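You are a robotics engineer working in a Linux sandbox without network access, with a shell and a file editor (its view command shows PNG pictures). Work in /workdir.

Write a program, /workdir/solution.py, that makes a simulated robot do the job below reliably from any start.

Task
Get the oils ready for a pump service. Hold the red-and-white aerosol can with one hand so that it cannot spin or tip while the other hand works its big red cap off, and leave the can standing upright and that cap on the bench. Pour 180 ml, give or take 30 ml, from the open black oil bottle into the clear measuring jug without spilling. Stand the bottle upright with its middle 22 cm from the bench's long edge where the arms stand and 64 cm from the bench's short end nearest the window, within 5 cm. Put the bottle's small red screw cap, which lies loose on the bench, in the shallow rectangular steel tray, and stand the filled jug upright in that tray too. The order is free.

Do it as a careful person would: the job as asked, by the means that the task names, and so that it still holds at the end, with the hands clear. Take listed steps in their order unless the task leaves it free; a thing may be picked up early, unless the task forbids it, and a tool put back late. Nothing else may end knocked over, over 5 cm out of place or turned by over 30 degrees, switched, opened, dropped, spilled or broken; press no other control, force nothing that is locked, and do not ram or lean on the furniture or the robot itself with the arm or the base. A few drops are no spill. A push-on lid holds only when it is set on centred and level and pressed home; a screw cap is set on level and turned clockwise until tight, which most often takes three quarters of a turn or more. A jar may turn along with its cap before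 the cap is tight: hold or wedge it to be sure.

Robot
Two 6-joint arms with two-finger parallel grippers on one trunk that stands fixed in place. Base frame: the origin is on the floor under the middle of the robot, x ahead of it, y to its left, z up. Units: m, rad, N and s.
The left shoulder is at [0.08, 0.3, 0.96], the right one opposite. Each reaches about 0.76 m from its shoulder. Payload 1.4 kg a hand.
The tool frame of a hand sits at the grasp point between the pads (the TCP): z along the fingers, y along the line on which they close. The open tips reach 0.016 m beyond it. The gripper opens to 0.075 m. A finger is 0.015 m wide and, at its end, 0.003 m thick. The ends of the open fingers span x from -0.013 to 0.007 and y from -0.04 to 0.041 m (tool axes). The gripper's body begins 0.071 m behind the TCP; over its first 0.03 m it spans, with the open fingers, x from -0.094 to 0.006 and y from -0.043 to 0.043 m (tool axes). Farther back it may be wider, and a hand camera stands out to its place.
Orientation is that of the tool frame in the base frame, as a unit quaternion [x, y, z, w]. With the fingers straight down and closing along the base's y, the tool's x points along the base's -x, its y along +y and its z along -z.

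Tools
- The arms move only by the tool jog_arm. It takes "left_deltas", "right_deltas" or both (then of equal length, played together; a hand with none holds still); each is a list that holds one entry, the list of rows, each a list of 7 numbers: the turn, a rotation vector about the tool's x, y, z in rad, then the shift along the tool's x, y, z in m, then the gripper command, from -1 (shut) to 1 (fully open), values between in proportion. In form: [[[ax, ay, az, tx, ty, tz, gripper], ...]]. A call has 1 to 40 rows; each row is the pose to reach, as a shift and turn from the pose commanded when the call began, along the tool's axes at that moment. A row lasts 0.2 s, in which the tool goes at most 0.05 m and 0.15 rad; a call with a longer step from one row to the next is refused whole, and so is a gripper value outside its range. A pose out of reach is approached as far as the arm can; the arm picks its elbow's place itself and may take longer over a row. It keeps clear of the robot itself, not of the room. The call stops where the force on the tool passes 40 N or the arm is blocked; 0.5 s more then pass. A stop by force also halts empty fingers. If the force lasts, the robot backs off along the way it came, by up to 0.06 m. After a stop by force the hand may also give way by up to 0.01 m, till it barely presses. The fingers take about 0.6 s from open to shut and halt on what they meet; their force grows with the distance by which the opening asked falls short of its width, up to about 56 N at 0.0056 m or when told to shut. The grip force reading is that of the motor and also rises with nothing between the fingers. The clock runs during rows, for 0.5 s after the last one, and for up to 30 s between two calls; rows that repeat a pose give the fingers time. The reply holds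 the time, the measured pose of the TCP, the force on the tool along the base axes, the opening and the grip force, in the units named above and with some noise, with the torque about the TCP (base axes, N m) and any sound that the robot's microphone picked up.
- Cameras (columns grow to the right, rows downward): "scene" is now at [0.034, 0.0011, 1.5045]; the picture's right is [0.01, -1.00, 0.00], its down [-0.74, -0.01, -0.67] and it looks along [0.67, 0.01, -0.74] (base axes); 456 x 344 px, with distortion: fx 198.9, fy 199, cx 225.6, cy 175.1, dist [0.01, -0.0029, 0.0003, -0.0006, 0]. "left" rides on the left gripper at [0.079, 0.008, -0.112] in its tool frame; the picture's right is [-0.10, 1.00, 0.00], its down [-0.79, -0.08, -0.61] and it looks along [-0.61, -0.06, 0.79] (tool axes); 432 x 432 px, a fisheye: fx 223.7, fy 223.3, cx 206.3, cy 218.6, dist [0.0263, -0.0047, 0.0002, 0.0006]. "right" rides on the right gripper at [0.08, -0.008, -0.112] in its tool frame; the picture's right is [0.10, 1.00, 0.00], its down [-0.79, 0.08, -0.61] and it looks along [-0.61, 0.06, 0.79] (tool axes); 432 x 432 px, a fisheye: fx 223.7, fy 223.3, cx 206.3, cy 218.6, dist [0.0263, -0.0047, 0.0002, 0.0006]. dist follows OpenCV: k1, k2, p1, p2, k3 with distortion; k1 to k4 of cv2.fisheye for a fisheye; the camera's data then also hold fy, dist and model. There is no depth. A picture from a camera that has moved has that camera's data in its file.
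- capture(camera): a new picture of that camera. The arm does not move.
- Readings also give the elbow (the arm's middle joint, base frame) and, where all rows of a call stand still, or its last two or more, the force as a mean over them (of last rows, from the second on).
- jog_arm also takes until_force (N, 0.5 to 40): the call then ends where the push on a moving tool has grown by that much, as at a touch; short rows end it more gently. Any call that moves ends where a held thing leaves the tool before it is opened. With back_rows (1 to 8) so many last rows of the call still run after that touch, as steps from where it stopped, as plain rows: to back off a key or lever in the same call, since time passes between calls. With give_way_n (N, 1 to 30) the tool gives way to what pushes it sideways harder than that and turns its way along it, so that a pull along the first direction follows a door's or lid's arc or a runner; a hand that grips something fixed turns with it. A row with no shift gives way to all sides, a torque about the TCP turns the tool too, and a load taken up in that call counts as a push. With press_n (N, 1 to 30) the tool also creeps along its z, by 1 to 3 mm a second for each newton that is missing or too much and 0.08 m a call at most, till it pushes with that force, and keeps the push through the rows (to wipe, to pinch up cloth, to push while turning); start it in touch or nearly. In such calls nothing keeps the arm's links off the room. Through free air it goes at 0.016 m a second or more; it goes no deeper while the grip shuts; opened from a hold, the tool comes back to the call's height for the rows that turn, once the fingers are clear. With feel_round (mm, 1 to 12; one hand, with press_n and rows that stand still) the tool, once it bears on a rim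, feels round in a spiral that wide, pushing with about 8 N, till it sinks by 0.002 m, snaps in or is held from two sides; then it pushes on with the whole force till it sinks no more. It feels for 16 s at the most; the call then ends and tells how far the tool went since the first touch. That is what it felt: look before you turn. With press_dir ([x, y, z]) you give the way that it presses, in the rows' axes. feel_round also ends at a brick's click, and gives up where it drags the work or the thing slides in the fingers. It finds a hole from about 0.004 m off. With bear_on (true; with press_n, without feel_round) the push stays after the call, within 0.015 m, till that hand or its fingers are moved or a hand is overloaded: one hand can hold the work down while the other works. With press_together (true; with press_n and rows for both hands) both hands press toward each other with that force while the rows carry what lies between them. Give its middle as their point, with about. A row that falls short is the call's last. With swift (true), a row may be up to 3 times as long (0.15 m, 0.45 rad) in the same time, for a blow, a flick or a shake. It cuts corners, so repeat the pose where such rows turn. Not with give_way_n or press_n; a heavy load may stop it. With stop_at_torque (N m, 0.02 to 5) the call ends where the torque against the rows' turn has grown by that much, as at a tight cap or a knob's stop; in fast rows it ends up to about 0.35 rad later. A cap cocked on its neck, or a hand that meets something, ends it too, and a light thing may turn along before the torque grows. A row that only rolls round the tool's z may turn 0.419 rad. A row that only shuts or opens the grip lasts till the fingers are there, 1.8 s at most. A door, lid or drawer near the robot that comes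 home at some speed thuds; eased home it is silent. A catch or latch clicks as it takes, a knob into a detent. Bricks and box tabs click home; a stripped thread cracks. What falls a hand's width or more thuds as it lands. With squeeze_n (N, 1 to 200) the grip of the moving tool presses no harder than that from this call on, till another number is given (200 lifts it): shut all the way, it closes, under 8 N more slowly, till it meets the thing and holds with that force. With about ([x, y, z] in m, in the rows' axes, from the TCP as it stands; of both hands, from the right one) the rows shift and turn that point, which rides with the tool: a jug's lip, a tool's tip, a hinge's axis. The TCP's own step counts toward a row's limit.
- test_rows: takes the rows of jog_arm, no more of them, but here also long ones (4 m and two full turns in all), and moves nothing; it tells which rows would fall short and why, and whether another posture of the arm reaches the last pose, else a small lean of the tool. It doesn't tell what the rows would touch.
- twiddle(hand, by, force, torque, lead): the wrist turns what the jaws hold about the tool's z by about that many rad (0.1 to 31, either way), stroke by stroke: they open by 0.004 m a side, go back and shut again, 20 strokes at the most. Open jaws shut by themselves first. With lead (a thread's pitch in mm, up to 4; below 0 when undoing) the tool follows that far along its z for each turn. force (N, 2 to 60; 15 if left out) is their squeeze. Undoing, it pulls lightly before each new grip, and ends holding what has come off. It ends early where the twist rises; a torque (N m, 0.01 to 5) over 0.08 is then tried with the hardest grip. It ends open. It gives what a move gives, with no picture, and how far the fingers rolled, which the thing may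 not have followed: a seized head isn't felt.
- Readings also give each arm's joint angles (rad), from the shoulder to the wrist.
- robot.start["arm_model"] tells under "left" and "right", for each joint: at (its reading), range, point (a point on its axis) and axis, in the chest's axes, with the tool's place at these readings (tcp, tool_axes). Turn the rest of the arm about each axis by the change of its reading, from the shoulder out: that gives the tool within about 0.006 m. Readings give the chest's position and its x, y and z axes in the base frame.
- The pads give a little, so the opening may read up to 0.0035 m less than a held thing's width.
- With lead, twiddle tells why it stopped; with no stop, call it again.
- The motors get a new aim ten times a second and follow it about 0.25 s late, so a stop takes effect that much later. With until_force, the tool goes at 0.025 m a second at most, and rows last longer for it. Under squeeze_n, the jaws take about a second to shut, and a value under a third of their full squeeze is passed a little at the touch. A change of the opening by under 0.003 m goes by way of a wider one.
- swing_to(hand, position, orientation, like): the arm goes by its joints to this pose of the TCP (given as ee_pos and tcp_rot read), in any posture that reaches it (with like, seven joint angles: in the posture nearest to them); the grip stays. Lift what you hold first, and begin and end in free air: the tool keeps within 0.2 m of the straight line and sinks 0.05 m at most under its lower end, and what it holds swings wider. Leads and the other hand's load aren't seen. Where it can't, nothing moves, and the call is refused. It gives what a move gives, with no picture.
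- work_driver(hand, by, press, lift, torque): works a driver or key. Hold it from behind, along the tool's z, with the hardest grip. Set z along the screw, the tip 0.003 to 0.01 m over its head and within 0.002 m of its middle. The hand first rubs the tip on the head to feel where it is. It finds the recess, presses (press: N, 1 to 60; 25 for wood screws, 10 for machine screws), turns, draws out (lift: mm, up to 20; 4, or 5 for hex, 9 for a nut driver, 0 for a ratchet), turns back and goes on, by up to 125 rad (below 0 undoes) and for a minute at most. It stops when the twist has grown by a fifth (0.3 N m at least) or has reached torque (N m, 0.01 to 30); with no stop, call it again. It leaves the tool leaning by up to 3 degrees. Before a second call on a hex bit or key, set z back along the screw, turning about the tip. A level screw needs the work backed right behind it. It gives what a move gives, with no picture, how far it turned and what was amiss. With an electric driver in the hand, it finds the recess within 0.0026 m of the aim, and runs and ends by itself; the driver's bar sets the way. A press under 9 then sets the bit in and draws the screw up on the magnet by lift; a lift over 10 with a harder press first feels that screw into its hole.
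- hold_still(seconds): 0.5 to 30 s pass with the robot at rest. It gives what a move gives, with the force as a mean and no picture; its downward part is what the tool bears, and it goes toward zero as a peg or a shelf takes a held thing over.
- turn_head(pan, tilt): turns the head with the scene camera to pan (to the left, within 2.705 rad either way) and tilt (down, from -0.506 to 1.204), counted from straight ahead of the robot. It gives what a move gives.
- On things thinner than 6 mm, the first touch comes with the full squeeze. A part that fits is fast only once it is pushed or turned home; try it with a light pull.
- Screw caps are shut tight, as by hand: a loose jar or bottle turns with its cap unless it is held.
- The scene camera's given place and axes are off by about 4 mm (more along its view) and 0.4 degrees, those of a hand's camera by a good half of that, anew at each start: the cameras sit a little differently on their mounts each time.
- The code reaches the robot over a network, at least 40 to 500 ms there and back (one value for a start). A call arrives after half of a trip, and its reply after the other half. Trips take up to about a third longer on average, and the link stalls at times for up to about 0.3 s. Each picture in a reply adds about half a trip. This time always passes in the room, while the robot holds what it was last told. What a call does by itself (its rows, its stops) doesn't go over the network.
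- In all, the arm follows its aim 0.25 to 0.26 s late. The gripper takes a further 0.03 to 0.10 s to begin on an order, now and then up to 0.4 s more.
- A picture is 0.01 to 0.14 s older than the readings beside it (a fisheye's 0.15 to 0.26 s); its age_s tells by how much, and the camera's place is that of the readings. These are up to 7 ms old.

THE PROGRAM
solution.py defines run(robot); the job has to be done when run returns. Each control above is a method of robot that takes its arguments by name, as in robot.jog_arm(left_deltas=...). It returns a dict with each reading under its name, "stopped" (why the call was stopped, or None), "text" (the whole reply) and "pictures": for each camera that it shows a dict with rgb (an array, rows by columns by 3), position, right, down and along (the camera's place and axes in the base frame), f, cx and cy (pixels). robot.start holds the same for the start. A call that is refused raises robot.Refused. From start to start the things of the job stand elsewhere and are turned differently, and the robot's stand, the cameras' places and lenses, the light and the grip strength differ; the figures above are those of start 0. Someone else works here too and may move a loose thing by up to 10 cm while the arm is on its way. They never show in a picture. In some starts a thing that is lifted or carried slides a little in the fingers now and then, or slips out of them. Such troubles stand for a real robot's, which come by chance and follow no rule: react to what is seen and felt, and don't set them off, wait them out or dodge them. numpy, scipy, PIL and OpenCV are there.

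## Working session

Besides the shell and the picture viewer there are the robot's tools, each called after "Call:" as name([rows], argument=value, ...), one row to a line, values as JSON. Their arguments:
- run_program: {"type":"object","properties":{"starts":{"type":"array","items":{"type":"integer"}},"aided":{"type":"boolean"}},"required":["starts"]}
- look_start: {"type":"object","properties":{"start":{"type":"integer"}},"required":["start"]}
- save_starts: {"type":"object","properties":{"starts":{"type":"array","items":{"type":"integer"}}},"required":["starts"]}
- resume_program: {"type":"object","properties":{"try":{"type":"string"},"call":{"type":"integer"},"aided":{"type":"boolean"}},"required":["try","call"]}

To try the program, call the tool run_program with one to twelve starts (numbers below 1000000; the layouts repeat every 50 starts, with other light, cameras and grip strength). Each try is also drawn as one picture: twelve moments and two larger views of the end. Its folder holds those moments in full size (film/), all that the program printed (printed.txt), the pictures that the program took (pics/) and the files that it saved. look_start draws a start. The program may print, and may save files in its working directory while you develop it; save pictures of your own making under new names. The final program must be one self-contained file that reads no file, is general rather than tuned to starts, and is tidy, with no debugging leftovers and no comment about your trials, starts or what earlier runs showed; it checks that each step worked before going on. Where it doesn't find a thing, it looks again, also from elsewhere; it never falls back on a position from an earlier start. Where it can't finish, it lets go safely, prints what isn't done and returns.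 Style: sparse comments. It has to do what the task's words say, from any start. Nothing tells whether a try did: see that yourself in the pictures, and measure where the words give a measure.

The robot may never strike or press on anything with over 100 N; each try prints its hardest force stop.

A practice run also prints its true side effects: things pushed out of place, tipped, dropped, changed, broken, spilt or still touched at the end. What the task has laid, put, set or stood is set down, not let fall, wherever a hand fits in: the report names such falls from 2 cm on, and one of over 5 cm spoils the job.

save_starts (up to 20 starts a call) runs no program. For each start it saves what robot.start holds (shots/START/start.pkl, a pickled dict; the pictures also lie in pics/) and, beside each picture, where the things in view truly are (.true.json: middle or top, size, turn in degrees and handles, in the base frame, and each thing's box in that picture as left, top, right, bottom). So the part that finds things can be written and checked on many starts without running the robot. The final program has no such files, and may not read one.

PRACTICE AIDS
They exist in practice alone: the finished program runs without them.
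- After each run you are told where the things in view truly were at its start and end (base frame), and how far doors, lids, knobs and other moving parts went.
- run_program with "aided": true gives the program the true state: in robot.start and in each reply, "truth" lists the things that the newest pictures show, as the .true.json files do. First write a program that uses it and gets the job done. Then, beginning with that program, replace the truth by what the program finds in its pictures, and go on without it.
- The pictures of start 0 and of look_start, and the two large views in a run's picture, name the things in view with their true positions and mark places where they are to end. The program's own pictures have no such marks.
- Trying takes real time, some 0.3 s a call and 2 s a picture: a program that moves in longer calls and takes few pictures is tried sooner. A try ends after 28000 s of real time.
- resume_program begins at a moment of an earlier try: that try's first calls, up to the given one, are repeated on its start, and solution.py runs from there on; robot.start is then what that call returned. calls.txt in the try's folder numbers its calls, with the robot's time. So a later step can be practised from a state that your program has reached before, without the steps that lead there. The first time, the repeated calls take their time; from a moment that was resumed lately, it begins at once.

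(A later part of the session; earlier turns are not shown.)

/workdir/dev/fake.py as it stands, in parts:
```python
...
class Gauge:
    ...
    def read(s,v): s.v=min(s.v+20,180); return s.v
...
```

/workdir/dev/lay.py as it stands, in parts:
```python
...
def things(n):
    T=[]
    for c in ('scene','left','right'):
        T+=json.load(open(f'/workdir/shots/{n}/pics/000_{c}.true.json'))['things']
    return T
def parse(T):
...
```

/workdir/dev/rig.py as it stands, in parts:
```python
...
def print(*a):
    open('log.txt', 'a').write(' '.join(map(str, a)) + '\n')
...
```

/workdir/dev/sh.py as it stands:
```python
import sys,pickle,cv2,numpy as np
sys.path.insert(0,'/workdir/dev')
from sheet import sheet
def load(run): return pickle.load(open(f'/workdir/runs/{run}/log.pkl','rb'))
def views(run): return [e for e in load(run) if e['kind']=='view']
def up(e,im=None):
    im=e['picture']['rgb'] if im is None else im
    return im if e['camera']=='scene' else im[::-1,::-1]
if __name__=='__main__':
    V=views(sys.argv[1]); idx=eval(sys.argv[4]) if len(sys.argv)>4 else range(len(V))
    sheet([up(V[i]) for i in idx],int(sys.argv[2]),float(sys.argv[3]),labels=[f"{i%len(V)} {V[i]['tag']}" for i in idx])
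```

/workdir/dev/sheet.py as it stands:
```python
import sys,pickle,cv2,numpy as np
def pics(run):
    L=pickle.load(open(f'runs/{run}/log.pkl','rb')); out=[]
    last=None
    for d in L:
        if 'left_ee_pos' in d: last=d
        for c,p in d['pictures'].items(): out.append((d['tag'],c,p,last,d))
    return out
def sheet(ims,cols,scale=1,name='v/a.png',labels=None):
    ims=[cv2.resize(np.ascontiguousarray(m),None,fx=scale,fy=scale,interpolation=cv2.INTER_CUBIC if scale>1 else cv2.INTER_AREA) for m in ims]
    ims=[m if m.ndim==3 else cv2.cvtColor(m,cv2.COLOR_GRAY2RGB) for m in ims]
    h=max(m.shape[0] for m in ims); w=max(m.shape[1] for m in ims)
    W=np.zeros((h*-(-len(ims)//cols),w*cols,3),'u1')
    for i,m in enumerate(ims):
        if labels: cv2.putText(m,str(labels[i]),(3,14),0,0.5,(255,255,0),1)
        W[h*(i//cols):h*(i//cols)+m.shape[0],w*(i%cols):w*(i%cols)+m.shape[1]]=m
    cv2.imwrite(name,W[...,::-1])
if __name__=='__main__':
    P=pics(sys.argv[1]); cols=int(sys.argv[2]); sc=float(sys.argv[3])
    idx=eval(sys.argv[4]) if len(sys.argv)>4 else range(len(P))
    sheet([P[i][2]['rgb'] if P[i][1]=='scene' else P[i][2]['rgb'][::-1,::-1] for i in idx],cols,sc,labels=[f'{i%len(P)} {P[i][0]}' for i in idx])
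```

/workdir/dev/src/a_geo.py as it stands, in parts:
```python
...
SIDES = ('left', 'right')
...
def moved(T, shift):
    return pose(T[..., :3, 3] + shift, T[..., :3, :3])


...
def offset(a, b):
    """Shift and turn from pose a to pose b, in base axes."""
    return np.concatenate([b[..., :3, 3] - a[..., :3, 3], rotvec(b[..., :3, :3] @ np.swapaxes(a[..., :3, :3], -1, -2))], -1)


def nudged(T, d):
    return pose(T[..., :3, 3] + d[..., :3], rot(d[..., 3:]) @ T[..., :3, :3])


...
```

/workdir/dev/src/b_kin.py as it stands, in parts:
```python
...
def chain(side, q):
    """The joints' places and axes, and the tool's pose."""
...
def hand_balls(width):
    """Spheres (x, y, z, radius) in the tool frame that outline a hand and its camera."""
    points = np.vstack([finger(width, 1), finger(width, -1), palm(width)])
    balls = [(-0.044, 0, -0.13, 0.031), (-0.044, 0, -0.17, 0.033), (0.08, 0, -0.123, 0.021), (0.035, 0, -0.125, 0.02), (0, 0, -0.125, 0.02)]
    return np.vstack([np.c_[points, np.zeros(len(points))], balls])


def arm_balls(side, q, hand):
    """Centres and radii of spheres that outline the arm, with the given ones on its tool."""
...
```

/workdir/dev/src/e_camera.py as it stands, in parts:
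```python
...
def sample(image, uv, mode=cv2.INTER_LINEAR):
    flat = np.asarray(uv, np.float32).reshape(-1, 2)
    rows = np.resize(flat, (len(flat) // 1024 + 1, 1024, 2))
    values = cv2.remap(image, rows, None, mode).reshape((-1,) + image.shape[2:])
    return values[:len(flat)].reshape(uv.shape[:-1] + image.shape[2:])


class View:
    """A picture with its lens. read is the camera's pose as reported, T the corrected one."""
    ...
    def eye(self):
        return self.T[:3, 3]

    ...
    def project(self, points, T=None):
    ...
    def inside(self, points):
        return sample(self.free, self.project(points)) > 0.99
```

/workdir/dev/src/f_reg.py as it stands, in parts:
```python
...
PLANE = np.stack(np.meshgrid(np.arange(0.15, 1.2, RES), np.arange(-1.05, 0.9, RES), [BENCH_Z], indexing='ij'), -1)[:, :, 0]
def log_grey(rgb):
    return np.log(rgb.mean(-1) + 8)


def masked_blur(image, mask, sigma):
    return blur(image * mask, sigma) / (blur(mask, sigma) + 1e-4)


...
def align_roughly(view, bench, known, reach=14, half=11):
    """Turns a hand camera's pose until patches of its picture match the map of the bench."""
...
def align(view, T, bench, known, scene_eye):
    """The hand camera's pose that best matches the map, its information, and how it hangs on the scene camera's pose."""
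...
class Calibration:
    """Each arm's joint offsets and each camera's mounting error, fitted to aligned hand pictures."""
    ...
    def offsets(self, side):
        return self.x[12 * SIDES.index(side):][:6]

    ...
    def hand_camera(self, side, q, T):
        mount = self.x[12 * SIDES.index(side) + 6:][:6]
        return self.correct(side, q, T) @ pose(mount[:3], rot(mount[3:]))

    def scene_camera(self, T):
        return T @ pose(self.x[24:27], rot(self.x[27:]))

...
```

View /workdir/v/a.png

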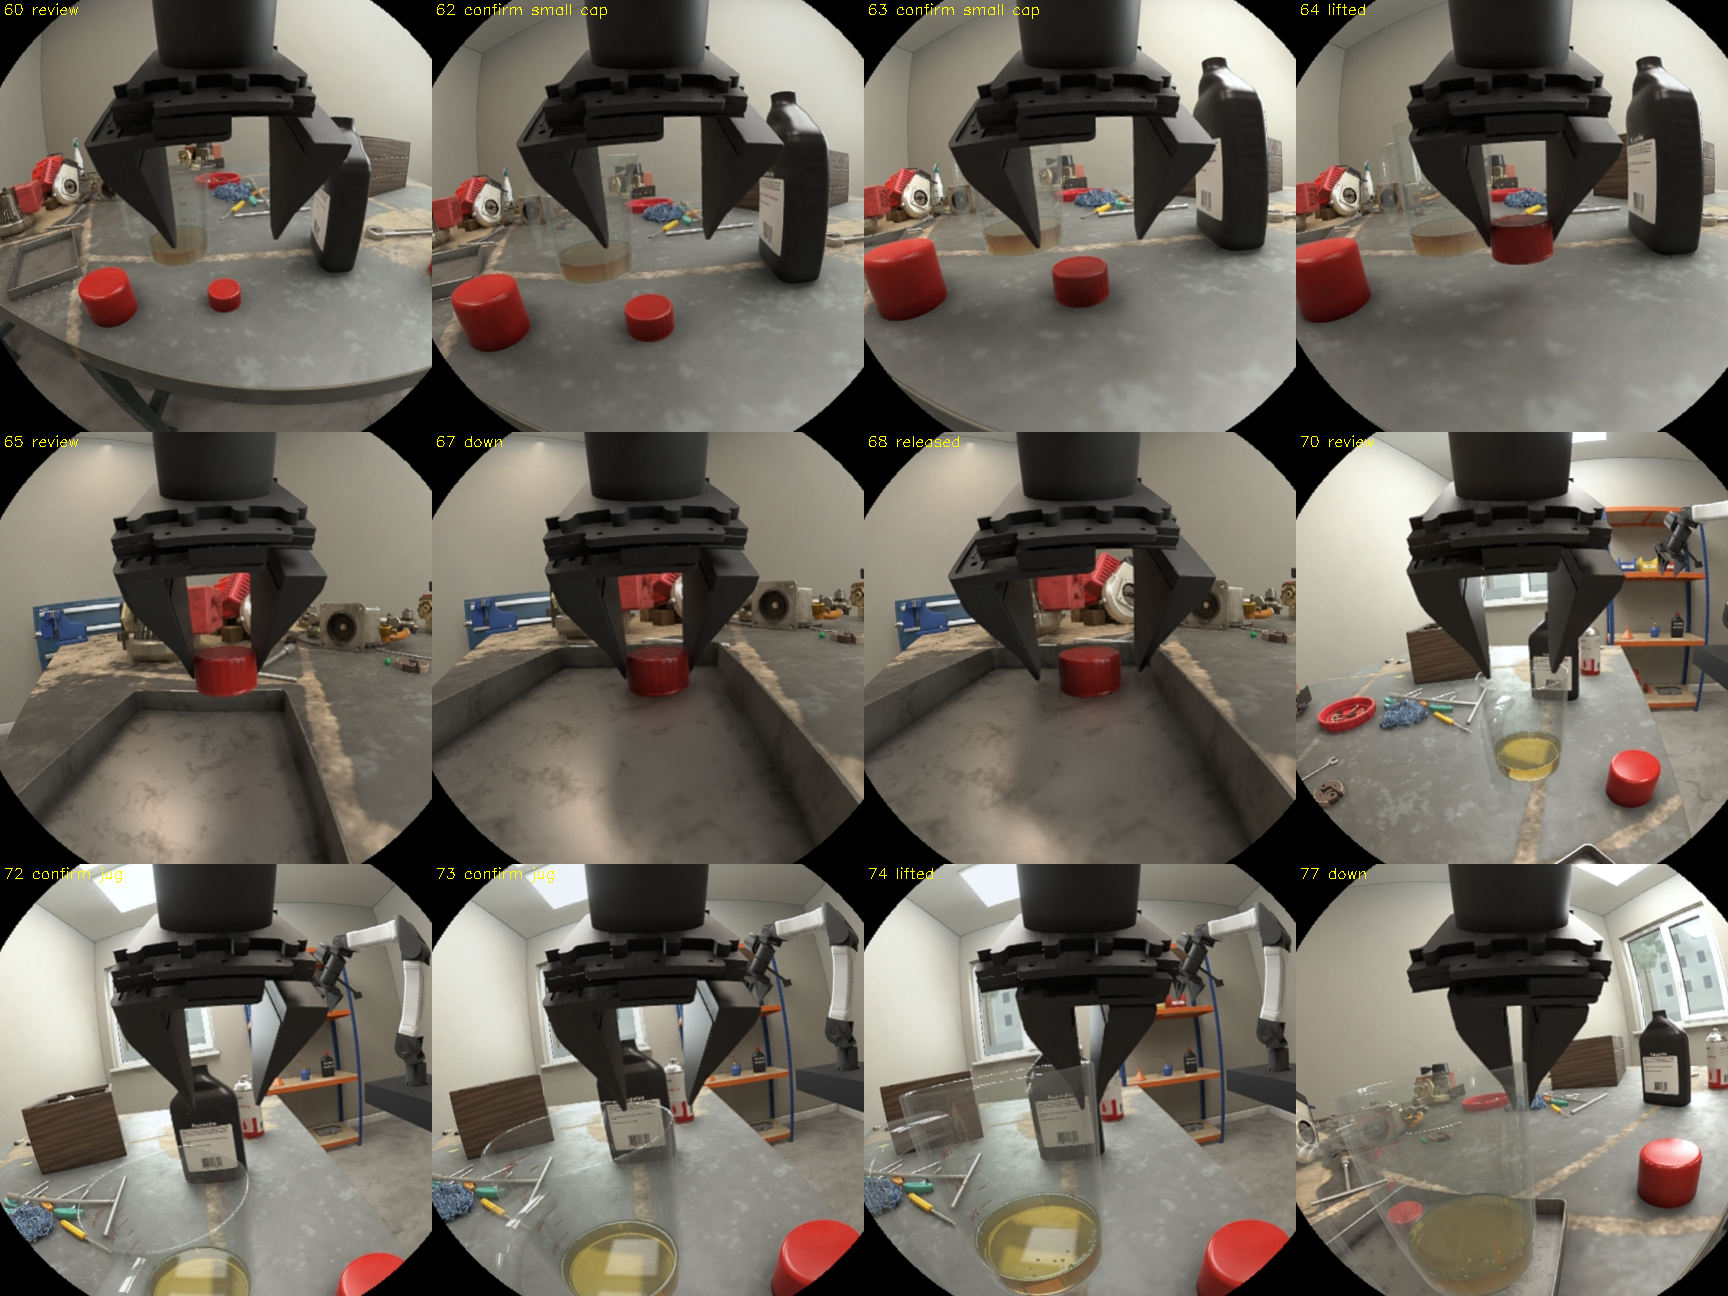

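```bash
cd /workdir; cat > dev/lib.py <<'E'
import sys,glob,time; sys.path.insert(0,'/workdir/dev')
from sh import *
for f in sorted(glob.glob('/workdir/dev/src/[a-i]_*.py')): exec(compile(open(f).read(),f,'exec'))
np.set_printoptions(precision=1,suppress=True,linewidth=200)
def note(*a): pass
def mk(e):
    v=View(e['picture']); v.T=e['T']
    if e['camera']=='scene': v.free[:2]=v.free[-2:]=v.free[:,:2]=v.free[:,-2:]=0
    else:
        g = v.rgb.max(-1); m = (v.pixels - v.c) / v.f
        ok = (g > 45) & ~((m[..., 1] > -0.2) & (np.abs(m[..., 0]) < 0.75) & (g < 80)) & ~((m[..., 1] > 0.4) & (np.abs(m[..., 0]) < 0.7))
        v.free = cv2.erode(ok.astype('f4'), np.ones((7, 7)))
    return v
def rq(now,side):
    raw,m=now[side+'_joint angles'],-1 if side=='left' else 1
    return np.array([m*raw[0],raw[1],raw[3],raw[4],m*(raw[5]-np.pi/2),m*raw[6]])
E
cat > dev/t18.py <<'E'
exec(open('/workdir/dev/lib.py').read())
run=sys.argv[1]; L=load(run); V=[e for e in L if e['kind']=='view']
cal=Calibration(); cal.x=V[-1]['x']; print('cal',np.degrees(cal.x[:6]),cal.x[6:9]*1e3,np.degrees(cal.x[12:18]),cal.x[18:21]*1e3,cal.x[24:27]*1e3,np.degrees(cal.x[27:]))
sc=mk(V[3]); sc.T=cal.scene_camera(sc.read); tr=V[3]['truth']
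bench=sample(log_grey(np.mean([V[i]['picture']['rgb'] for i in (1,2,3)],0).astype('f4')),sc.project(PLANE),cv2.INTER_CUBIC)
known=(PLANE[...,0]>tr['edge']+.005)&(PLANE[...,1]>tr['end']+.01)&(PLANE[...,0]<tr['edge']+.9)&sc.inside(PLANE)
play={s:np.zeros(6) for s in SIDES}; last={}; n=-1; out=[]
for e in L:
    if e['kind']=='move':
        s=e['side']
        for q in list(e['commands']):
            if s in last: play[s]=np.clip(play[s]+q-last[s],-.03,.03)
            last[s]=q
        continue
    n+=1; s=e['camera']
    if s=='scene' or e['tag']=='pour': continue
    v=mk(e); q=rq(e['now'],s); v.T=cal.hand_camera(s,q,v.read)
    if v.eye[2]<.86: continue
    f=align(v,align_roughly(v,bench,known),bench,known,sc.eye) or align(v,v.T,bench,known,sc.eye)
    if f is None: print(n,s,e['tag'],'fail'); continue
    d=offset(v.T,f[0]); places,axes,_=chain(s,q+cal.offsets(s))
    J=np.vstack([np.cross(axes,v.eye-places).T,axes.T])
    out.append((n,s,q,v.read,f,play[s].copy()))
    print(f'{n:2d}',s[0],f"{e['tag'][:12]:12s}",'d',d*[1e3,1e3,1e3,57.3,57.3,57.3],'dq',np.degrees(np.linalg.solve(J,d)),'dir',np.rint(play[s]/.003).astype(int),'q',np.degrees(q).round())
pickle.dump(out,open(f'/tmp/reg_{run}.pkl','wb'))
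E
python dev/t18.py 010_start0 > /tmp/o1 & python dev/t18.py 010_start1 > /tmp/o2; wait; sed 's/  */ /g' /tmp/o1 | grep -v fail; sed 's/  */ /g' /tmp/o2 | grep -v fail
```

```text
cal [ 1.8 0.4 0.5 2.8 0.9 -1.2] [-0.4 1.2 -1.7] [ 0.5 -0.2 0.2 -0.4 -0.9 0.8] [-1.5 1.6 -0.1] [ 0.7 0.6 -3.3] [-0.3 -0.3 -0.8]
 4 l calibrate d [ 0.5 1.5 -0.5 -0. -0.2 0. ] dq [ 0.3 -0. 0.1 -0.3 0.1 0.3] dir [-10 10 -10 10 1 -2] q [-0. 10. 69. 85. -0. -0.]
 5 l calibrate d [-1.2 0.2 -0.5 -0.1 -0. 0. ] dq [-0. -0.3 0.5 -0.2 0.1 -0.1] dir [-10 -10 10 -10 -10 10] q [-20. 6. 73. 61. -2. 45.]
 6 l calibrate d [ 0.8 -0.9 0.3 -0.1 0.1 -0.3] dq [-0.1 0.4 -0.5 0.1 0.2 0.1] dir [ 10 -10 10 -2 -10 -10] q [ -8. 3. 75. 62. -12. -58.]
 7 l calibrate d [-1.8 -1.6 0.8 0. 0.2 0.4] dq [-0.3 -0.1 -0.1 0.3 -0.4 -0.5] dir [-10 10 -10 -10 10 10] q [-16. 19. 56. 59. 12. 15.]
 8 r calibrate d [-1.1 -1. -1.9 -0. -0.4 -0.1] dq [-0.2 -0.7 1.1 -0.9 -0. -0.1] dir [ 10 10 -10 10 -3 10] q [-0. 10. 70. 85. -0. -0.]
 9 r calibrate d [-1. 2.8 0.1 -0.1 0.1 0. ] dq [ 0.5 0.1 -0.1 0.2 0.4 0.4] dir [ 10 -10 10 -10 10 -10] q [ 20. 7. 73. 64. 2. -44.]
10 r calibrate d [-2.7 -2.4 -0.7 0. -0.2 0.5] dq [-0.4 -0.7 1. -0.6 -0.5 -0.7] dir [-10 -10 10 -1 10 10] q [ 7. 4. 75. 64. 12. 58.]
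11 r calibrate d [-1.7 1.3 0.5 -0. 0.1 -0.3] dq [ 0.2 -0.2 0.2 0.1 0.3 0.4] dir [ 10 10 -10 -10 -10 -10] q [ 15. 20. 56. 62. -12. -14.]
12 r review d [-0. -0.9 -0.7 0.1 -0. -0. ] dq [-0.2 0.1 0.1 -0.1 -0.1 -0.1] dir [ 10 10 -10 -1 -10 -10] q [-19. 15. 87. 54. -19. -37.]
25 l review d [ 1.2 -0.8 1.1 0.3 -0.1 0. ] dq [-0.2 0.1 -0.5 0.4 -0.3 0.1] dir [-10 10 -10 -9 10 10] q [-19. 17. 127. -12. 24. 25.]
30 r review d [-0.5 -0.3 0.3 -0. -0.2 -0.1] dq [-0. -0.2 0.1 -0. 0.1 -0. ] dir [ 10 10 10 -10 -10 -10] q [ 12. -13. 120. 32. -7. -9.]
35 l review d [-0.2 -0.4 0.4 0.1 -0.1 0.1] dq [-0.1 -0.1 0.1 -0.1 -0.2 -0.2] dir [-10 10 -10 10 10 10] q [-14. 36. 51. 64. 18. 36.]
55 r review d [-0.2 -0.2 0.5 -0.1 0.3 0.4] dq [-0. -0. -0.2 0.4 -0.4 -0.2] dir [-10 -10 10 -2 8 10] q [ 17. 27. 111. -21. 16. 7.]
60 l review d [-0. 1.5 -1. 0.2 -0.2 -0.1] dq [ 0. -0.3 0.8 -0.5 -0.2 0.3] dir [-10 10 -10 10 -10 -10] q [-50. 44. 57. 60. -28. -59.]
62 l confirm smal d [-1.1 -0.7 -0.6 0.4 -0.3 -0.4] dq [-0.3 0. 0. -0.2 -0.4 0.4] dir [ 9 8 8 -9 -9 10] q [-47. 48. 64. 41. -36. -52.]
65 l review d [ 1.9 -3.2 2.5 -0.2 -0.3 -0.5] dq [-0.4 0. -0.7 0.3 0.2 0.1] dir [ 10 10 10 -10 1 10] q [ -3. 40. 86. 27. -36. -53.]
77 l down d [ 1.3 -2.5 1.3 -0.1 -0. -0.3] dq [-0.4 0.1 -0.5 0.3 -0. -0.2] dir [ 10 10 10 -2 -7 -10] q [ -7. 7. 123. -0. 9. 16.]
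78 l released d [ 1.6 -2.3 1.1 -0.1 -0. -0.2] dq [-0.3 0.2 -0.5 0.2 0. -0.2] dir [ 10 10 10 -2 -7 -10] q [ -7. 7. 123. -2. 9. 16.]
cal [ 0.9 0.2 1.5 2.5 2.7 -3.2] [-0.5 0.7 -2.9] [-0.5 -0.3 1.3 2.5 -0.9 -1.1] [ 0.1 0.8 -3.6] [-0.5 1.9 2.3] [-0.7 0.2 0.3]
 4 l calibrate d [ 1.1 0.9 -0. 0. -0.1 0.1] dq [ 0.2 0.2 -0.3 -0. 0. 0.1] dir [-10 10 -10 10 1 -2] q [ 0. 10. 70. 85. -0. -0.]
 5 l calibrate d [-1.2 1.3 -1.2 -0.2 -0.1 -0.1] dq [ 0.2 -0.6 0.9 -0.5 0.3 0.1] dir [-10 -10 10 -10 -10 10] q [-20. 6. 73. 60. -4. 48.]
 6 l calibrate d [ 0.1 0.1 0.2 -0. 0.1 -0.2] dq [ 0. 0.1 -0.2 0.1 0.2 0.2] dir [ 10 -10 10 -3 -10 -10] q [ -8. 3. 76. 61. -13. -56.]
 7 l calibrate d [-2.3 -1.5 1. 0.2 0.1 0.3] dq [-0.3 -0.3 0.2 0.2 -0.5 -0.3] dir [-10 10 -10 -10 10 10] q [-16. 19. 55. 59. 10. 17.]
 8 r calibrate d [ 0.4 -0.9 0.5 0.1 -0.3 -0.2] dq [-0.3 0. -0.3 -0.1 -0.2 -0. ] dir [ 10 10 -10 10 3 2] q [-0. 10. 69. 85. 0. 0.]
 9 r calibrate d [-0.5 -0.3 -1.1 0.1 -0. 0.2] dq [-0. -0.4 0.6 -0.4 -0.2 -0.1] dir [ 10 -10 10 -10 10 -10] q [ 20. 7. 73. 60. 2. -43.]
10 r calibrate d [-0.2 0.1 2.2 0.2 0. 0.4] dq [-0. 0.3 -0.8 0.5 -0.4 -0.3] dir [-10 -10 10 0 10 10] q [ 8. 4. 76. 61. 12. 61.]
11 r calibrate d [-2.8 -0.5 -1. -0. -0. -0.4] dq [ 0. -0.9 1.6 -0.7 0.3 0.3] dir [ 10 10 -10 -10 -10 -10] q [ 16. 19. 56. 59. -11. -12.]
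12 r review d [-0.6 -0.6 -1.8 -0.3 -0.3 0. ] dq [ 0.1 -0.2 0.5 -0.4 0.4 -0.1] dir [10 10 10 -7 10 10] q [ 41. 0. 103. 51. 23. 44.]
25 l review d [ 6. -3.2 3.2 -0.4 -0. 0. ] dq [-0.3 0.7 -2.1 1.2 -0. -0.5] dir [-10 10 -10 -2 10 10] q [ 0. 37. 96. -5. 15. 19.]
35 r review d [-3. -1.4 -3. -0.2 0.4 0.4] dq [ 0. -0.9 2.3 -1. -0.3 -0.3] dir [10 5 -9 7 9 9] q [21. 44. 48. 28. 18. 12.]
37 r down d [-3.5 -1.7 -1.6 -0.2 0. 0.4] dq [ 0. -1.1 2.2 -1.1 -0.2 -0.4] dir [10 2 10 3 5 6] q [21. 42. 60. 17. 18. 12.]
38 r released d [-3.4 -1.5 -1.5 -0.2 0.1 0.4] dq [ 0. -1. 2. -1. -0.2 -0.4] dir [10 2 10 3 5 6] q [21. 42. 60. 17. 18. 12.]
43 r lifted d [-1.7 -0.4 -0.7 -0.3 0.3 0.8] dq [ 0. -0.2 0.1 1.1 -0.7 -1. ] dir [ 10 -10 -2 7 3 10] q [ 5. 52. 75. -24. -57. -13.]
```

```bash
cd /workdir; cat > dev/t19.py <<'E'
exec(open('/workdir/dev/lib.py').read())
from lay import parse,things
# bench-frame map: world shifted so that edge=.34,end=-.82
S=[]
for n in range(40):
    st=pickle.load(open(f'shots/{n}/start.pkl','rb')); L=parse(things(n)); v=View(st['pictures']['scene'])
    v.T=moved(v.T,[.34-L['edge'],-.82-L['end'],0]); v.free[:3]=v.free[-3:]=v.free[:,:3]=v.free[:,-3:]=0
    v.free*=cv2.erode((v.rgb.max(-1)>55).astype('f4'),np.ones((3,3)))
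    for side in SIDES:
        C,r=arm_balls(side,rq(st,side),hand_balls(.075)); C=C+[.34-L['edge'],-.82-L['end'],0]
        for c,rr in zip(C,r): cv2.circle(v.free,tuple(np.int32(v.project(c))),int(v.f[0]*(rr+.03)/((c-v.eye)@v.T[:3,2])),0,-1)
    v.T0=v.T; S.append(v)
known=(PLANE[...,0]>.345)&(PLANE[...,1]>-.81)&(PLANE[...,0]<1.19)
def ortho(v): return sample(log_grey(v.rgb),v.project(PLANE),cv2.INTER_CUBIC),v.inside(PLANE)
for it in range(3):
    O=[]
    for v in S:
        a,ok=ortho(v); O.append(np.where(ok,a-masked_blur(a,ok.astype('f4'),25),np.nan))
    M=np.nan_to_num(np.nanmedian(O,0)).astype('f4'); kn=known&(np.isfinite(O).sum(0)>8)
    if it==2: break
    D=[]
    for v in S:
        v.T=v.T0; f=align(v,v.T,M,kn,v.eye); D.append(offset(v.T0,f[0]) if f else np.full(6,np.nan))
    D=np.array(D); print(np.nanmean(D,0)*[1e3,1e3,1e3,57.3,57.3,57.3],np.nanstd(D,0)*[1e3,1e3,1e3,573,573,573],np.isnan(D[:,0]).sum())
    for v,d in zip(S,D): v.T=nudged(v.T0,np.nan_to_num(d-np.nanmean(D,0)))
pickle.dump((M,kn),open('dev/truemap.pkl','wb'))
cv2.imwrite('v/a.png',cv2.resize(np.clip(M*200+128,0,255)[::-1,::-1],None,fx=1.6,fy=1.6))
E
python dev/t19.py 2>&1 | grep -v Warn
```

```text
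  M=np.nan_to_num(np.nanmedian(O,0)).astype('f4'); kn=known&(np.isfinite(O).sum(0)>8)
[ WARN:0@147.270] global loadsave.cpp:1063 imwrite_ Unsupported depth image for selected encoder is fallbacked to CV_8U.
[-2.1 -0.6 -1.6  0.1 -0.1 -0. ] [3.5 2.2 2.5 1.9 2.7 2.4] 0
[ 0.1 -0.4 -0.2  0.  -0.   0. ] [3.6 2.3 3.1 1.8 2.6 2.4] 0
```

View /workdir/v/a.png

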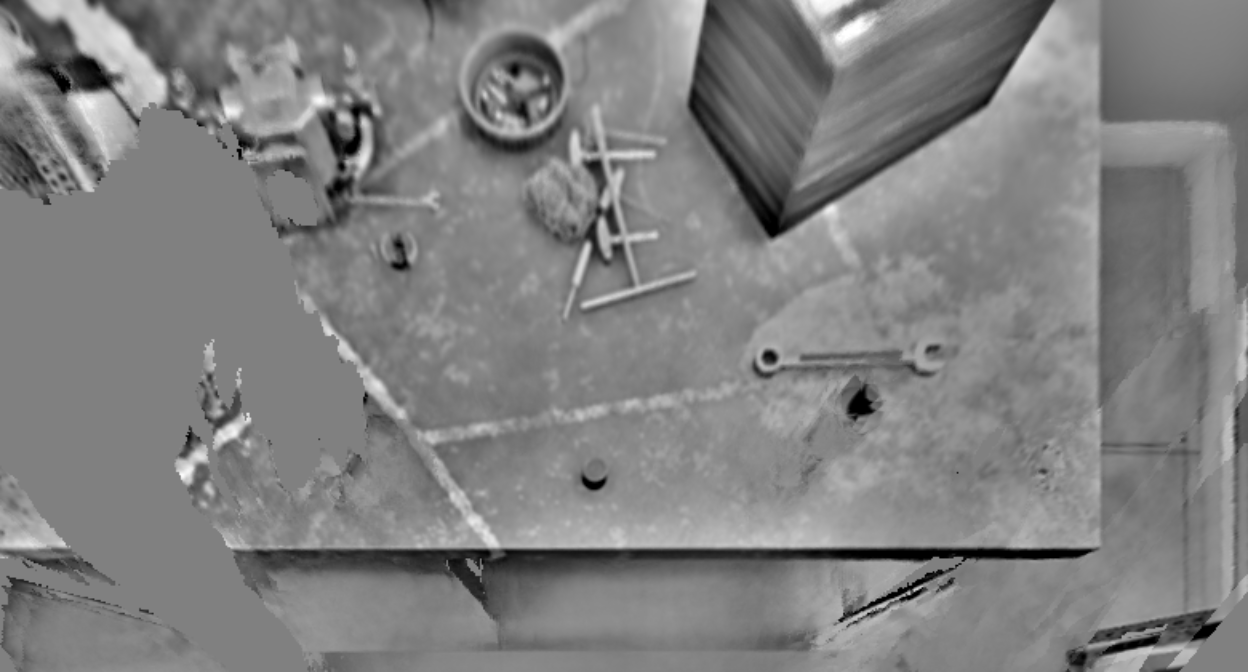

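```bash
cd /workdir && ls && ls dev dev/src && wc -l dev/src/* && cat dev/build.sh && cat dev/src/a_geo.py dev/src/b_kin.py
```

```text
dev
pics
runs
shots
solution.py
start0
v
dev:
build.sh
e1.py
e2.py
e3.py
e4.py
e5.py
e6.py
fake.py
geo.py
kin.py
lay.py
lib.py
mk.sh
reg.py
regs.pkl
rig.py
sh.py
sheet.py
src
summ.py
t1.py
t10.py
t11.py
t12.py
t13.py
t14.py
t15.py
t16.py
t17.py
t18.py
t19.py
t2.py
t3.py
t4.py
t5.py
t6.py
t7.py
t8.py
t9.py
tr.py
truemap.pkl
xlib.py

dev/src:
a_geo.py
b_kin.py
c_things.py
d_plan.py
e_camera.py
f_reg.py
g_gauge.py
h_arm.py
j_job.py
k_stub.py
z_debug.py
   91 dev/src/a_geo.py
   86 dev/src/b_kin.py
   99 dev/src/c_things.py
   70 dev/src/d_plan.py
   61 dev/src/e_camera.py
  131 dev/src/f_reg.py
   38 dev/src/g_gauge.py
   94 dev/src/h_arm.py
  403 dev/src/j_job.py
   97 dev/src/k_stub.py
   52 dev/src/z_debug.py
 1222 total
#!/bin/bash
cd /workdir
if [ "$1" = final ]; then cat $(ls dev/src/[a-y]_*.py) | grep -v '#D$' > solution.py; else cat dev/src/[a-z]_*.py > solution.py; fi
python -m py_compile solution.py && rm -rf __pycache__
"""Uncaps the aerosol can, pours 180 ml of oil, and puts the bottle, its cap and the jug in their places."""
import itertools
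from dataclasses import dataclass, replace

import cv2
import numpy as np
from scipy.spatial import cKDTree
from scipy.spatial.transform import Rotation

BENCH_Z = 0.78
UP = np.array([0., 0., 1.])
SIDES = ('left', 'right')


class Trouble(Exception):
    """A step did not work and may be tried again."""


# ---------------------------------------------------------------- geometry

def rot(v):
    v = np.asarray(v, float)
    return Rotation.from_rotvec(v.reshape(-1, 3)).as_matrix().reshape(v.shape + (3,))


def rotvec(R):
    return Rotation.from_matrix(R.reshape(-1, 3, 3)).as_rotvec().reshape(R.shape[:-1])


def turn(axis, angle):
    return rot(np.multiply.outer(angle, np.eye(3)[axis]))


def heading(angle):
    return np.stack([np.cos(angle), np.sin(angle), np.zeros_like(angle)], -1)


def bearing(v):
    return np.arctan2(v[..., 1], v[..., 0])


def wrap(angle, period=2 * np.pi):
    return (angle + period / 2) % period - period / 2


def apart(a, b):
    return np.hypot(*(np.asarray(a)[:2] - np.asarray(b)[:2]))


def grid(*axes):
    return np.stack(np.meshgrid(*axes, indexing='ij'), -1).reshape(-1, len(axes))


def aimed(azimuth, dip, roll=0.):
    """Tool axes for fingers that point along an azimuth and dip below the horizontal."""
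    return turn(2, azimuth) @ turn(1, np.pi / 2 + np.asarray(dip)) @ turn(2, roll)


def pose(p, R):
    p, R = np.asarray(p, float), np.asarray(R)
    T = np.zeros(np.broadcast_shapes(p.shape[:-1], R.shape[:-2]) + (4, 4))
    T[..., :3, :3], T[..., :3, 3], T[..., 3, 3] = R, p, 1
    return T


def moved(T, shift):
    return pose(T[..., :3, 3] + shift, T[..., :3, :3])


def apply(T, points):
    return points @ np.swapaxes(T[..., :3, :3], -1, -2) + T[..., None, :3, 3]


def offset(a, b):
    """Shift and turn from pose a to pose b, in base axes."""
    return np.concatenate([b[..., :3, 3] - a[..., :3, 3], rotvec(b[..., :3, :3] @ np.swapaxes(a[..., :3, :3], -1, -2))], -1)


def nudged(T, d):
    return pose(T[..., :3, 3] + d[..., :3], rot(d[..., 3:]) @ T[..., :3, :3])


def line(a, b, step=0.02, swing=0.07):
    d = offset(a, b)
    n = int(max(np.linalg.norm(d[:3]) / step, np.linalg.norm(d[3:]) / swing)) + 1
    return nudged(a, np.outer(np.arange(1, n + 1) / n, d))


def lines(*poses):
    return np.concatenate([poses[0][None]] + [line(a, b) for a, b in zip(poses, poses[1:])])


# ---------------------------------------------------------------- the arms

UPPER, FORE, KINK, WRIST = 0.264, 0.2522, 0.240, 0.0736
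TCP_FROM_WRIST = np.array([0.044, 0., 0.167])
BASE = {'left': np.array([0.06, 0.3, 0.96]), 'right': np.array([0.06, -0.3, 0.96])}
LOW = np.array([-2.58, -1.53, 0.245, -1.535, -1.535, -2.059])
HIGH = np.array([2.58, 2.05, 3.05, 1.535, 1.535, 2.059])
STIFFNESS = np.array([80, 80, 80, 20, 10, 10])
OPEN = 0.075


def chain(side, q):
    """The joints' places and axes, and the tool's pose."""
    A = turn(2, q[..., 0])
    upper, fore, B = (A @ turn(1, a) for a in (q[..., 1], q[..., 1] + q[..., 2] - KINK, q[..., 1:4].sum(-1)))
    shoulder = BASE[side] + 0.02 * A[..., 0]
    elbow = shoulder + UPPER * upper[..., 2]
    pitch = elbow + FORE * fore[..., 2]
    wrist = pitch + WRIST * B[..., 2]
    R = B @ turn(0, q[..., 4]) @ turn(2, q[..., 5])
    places = np.stack([BASE[side] + 0 * wrist, shoulder, elbow, pitch, wrist, wrist], -2)
    axes = np.stack([A[..., 2], A[..., 1], A[..., 1], A[..., 1], B[..., 0], R[..., 2]], -2)
    return places, axes, pose(wrist + R @ TCP_FROM_WRIST, R)


def fk(side, q):
    return chain(side, np.asarray(q, float))[2]


def ik(side, T):
    """Joint angles for tool poses; out of reach, the elbow comes out beyond its range."""
    R = T[..., :3, :3]
    wrist = T[..., :3, 3] - R @ TCP_FROM_WRIST - BASE[side]
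    swing = bearing(wrist)
    M = turn(2, -swing) @ R
    yaw = -np.arcsin(np.clip(M[..., 1, 2], -1, 1))
    pitch = wrap(np.arctan2(M[..., 0, 2], M[..., 2, 2]) - 2) + 2
    N = turn(0, -yaw) @ turn(1, -pitch) @ M
    r = np.hypot(wrist[..., 0], wrist[..., 1]) - 0.02 - WRIST * np.sin(pitch)
    h = wrist[..., 2] - WRIST * np.cos(pitch)
    c = np.clip((r * r + h * h - UPPER ** 2 - FORE ** 2) / (2 * UPPER * FORE), -1, 1)
    bend = np.arccos(c)
    shoulder = np.arctan2(r, h) - np.arctan2(FORE * np.sin(bend), UPPER + FORE * c)
    return np.stack([swing, shoulder, bend + KINK, pitch - shoulder - bend - KINK, yaw, bearing(N[..., 0])], -1)


def slack(q):
    """How far the nearest joint is from the end of its useful range."""
    return np.minimum(q - LOW - [0, 0, 0.25, 0, 0, 0], HIGH - q).min(-1)


def sag(side, q, point):
    """How far the joints yield to each newton that hangs at a point."""
    places, axes, _ = chain(side, q)
    return -np.cross(axes, point[..., None, :] - places)[..., 2] / STIFFNESS


def finger(width, sign):
    rows = ((0.014, -0.008, 0.003), (0., -0.019, 0.007), (-0.02, -0.037, 0.012), (-0.04, -0.055, 0.018), (-0.055, -0.093, 0.024), (-0.071, -0.094, 0.024))
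    return np.array([(x, sign * (width / 2 + y), z) for z, top, thick in rows
                     for x in np.linspace(0.007, top, 2 + int(-top / 0.022)) for y in (0, thick)])


def palm(width):
    half = max(0.043, width / 2 + 0.024)
    return grid(np.linspace(-0.094, 0.008, 5), np.linspace(-half, half, 5), [-0.071, -0.105])


def hand_balls(width):
    """Spheres (x, y, z, radius) in the tool frame that outline a hand and its camera."""
    points = np.vstack([finger(width, 1), finger(width, -1), palm(width)])
    balls = [(-0.044, 0, -0.13, 0.031), (-0.044, 0, -0.17, 0.033), (0.08, 0, -0.123, 0.021), (0.035, 0, -0.125, 0.02), (0, 0, -0.125, 0.02)]
    return np.vstack([np.c_[points, np.zeros(len(points))], balls])


def arm_balls(side, q, hand):
    """Centres and radii of spheres that outline the arm, with the given ones on its tool."""
    places, axes, T = chain(side, q)
    shoulder, elbow, pitch, wrist = (places[..., i, :] for i in (1, 2, 3, 4))
    knee = pitch - 0.245 * (turn(2, q[..., 0]) @ turn(1, q[..., 1] + q[..., 2]))[..., 2]
    back = -axes[..., 4, :]
    links = [shoulder + (elbow - shoulder) * t for t in (0.4, 0.7, 1)] + [knee + (pitch - knee) * t for t in (0.05, 0.3, 0.5, 0.68, 0.85, 1)]
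    links += [wrist + 0.06 * back, pitch + 0.045 * back]
    return np.concatenate([np.stack(links, -2), apply(T, hand[:, :3])], -2), np.r_[[0.055] * 5, [0.042] * 6, hand[:, 3]]
```

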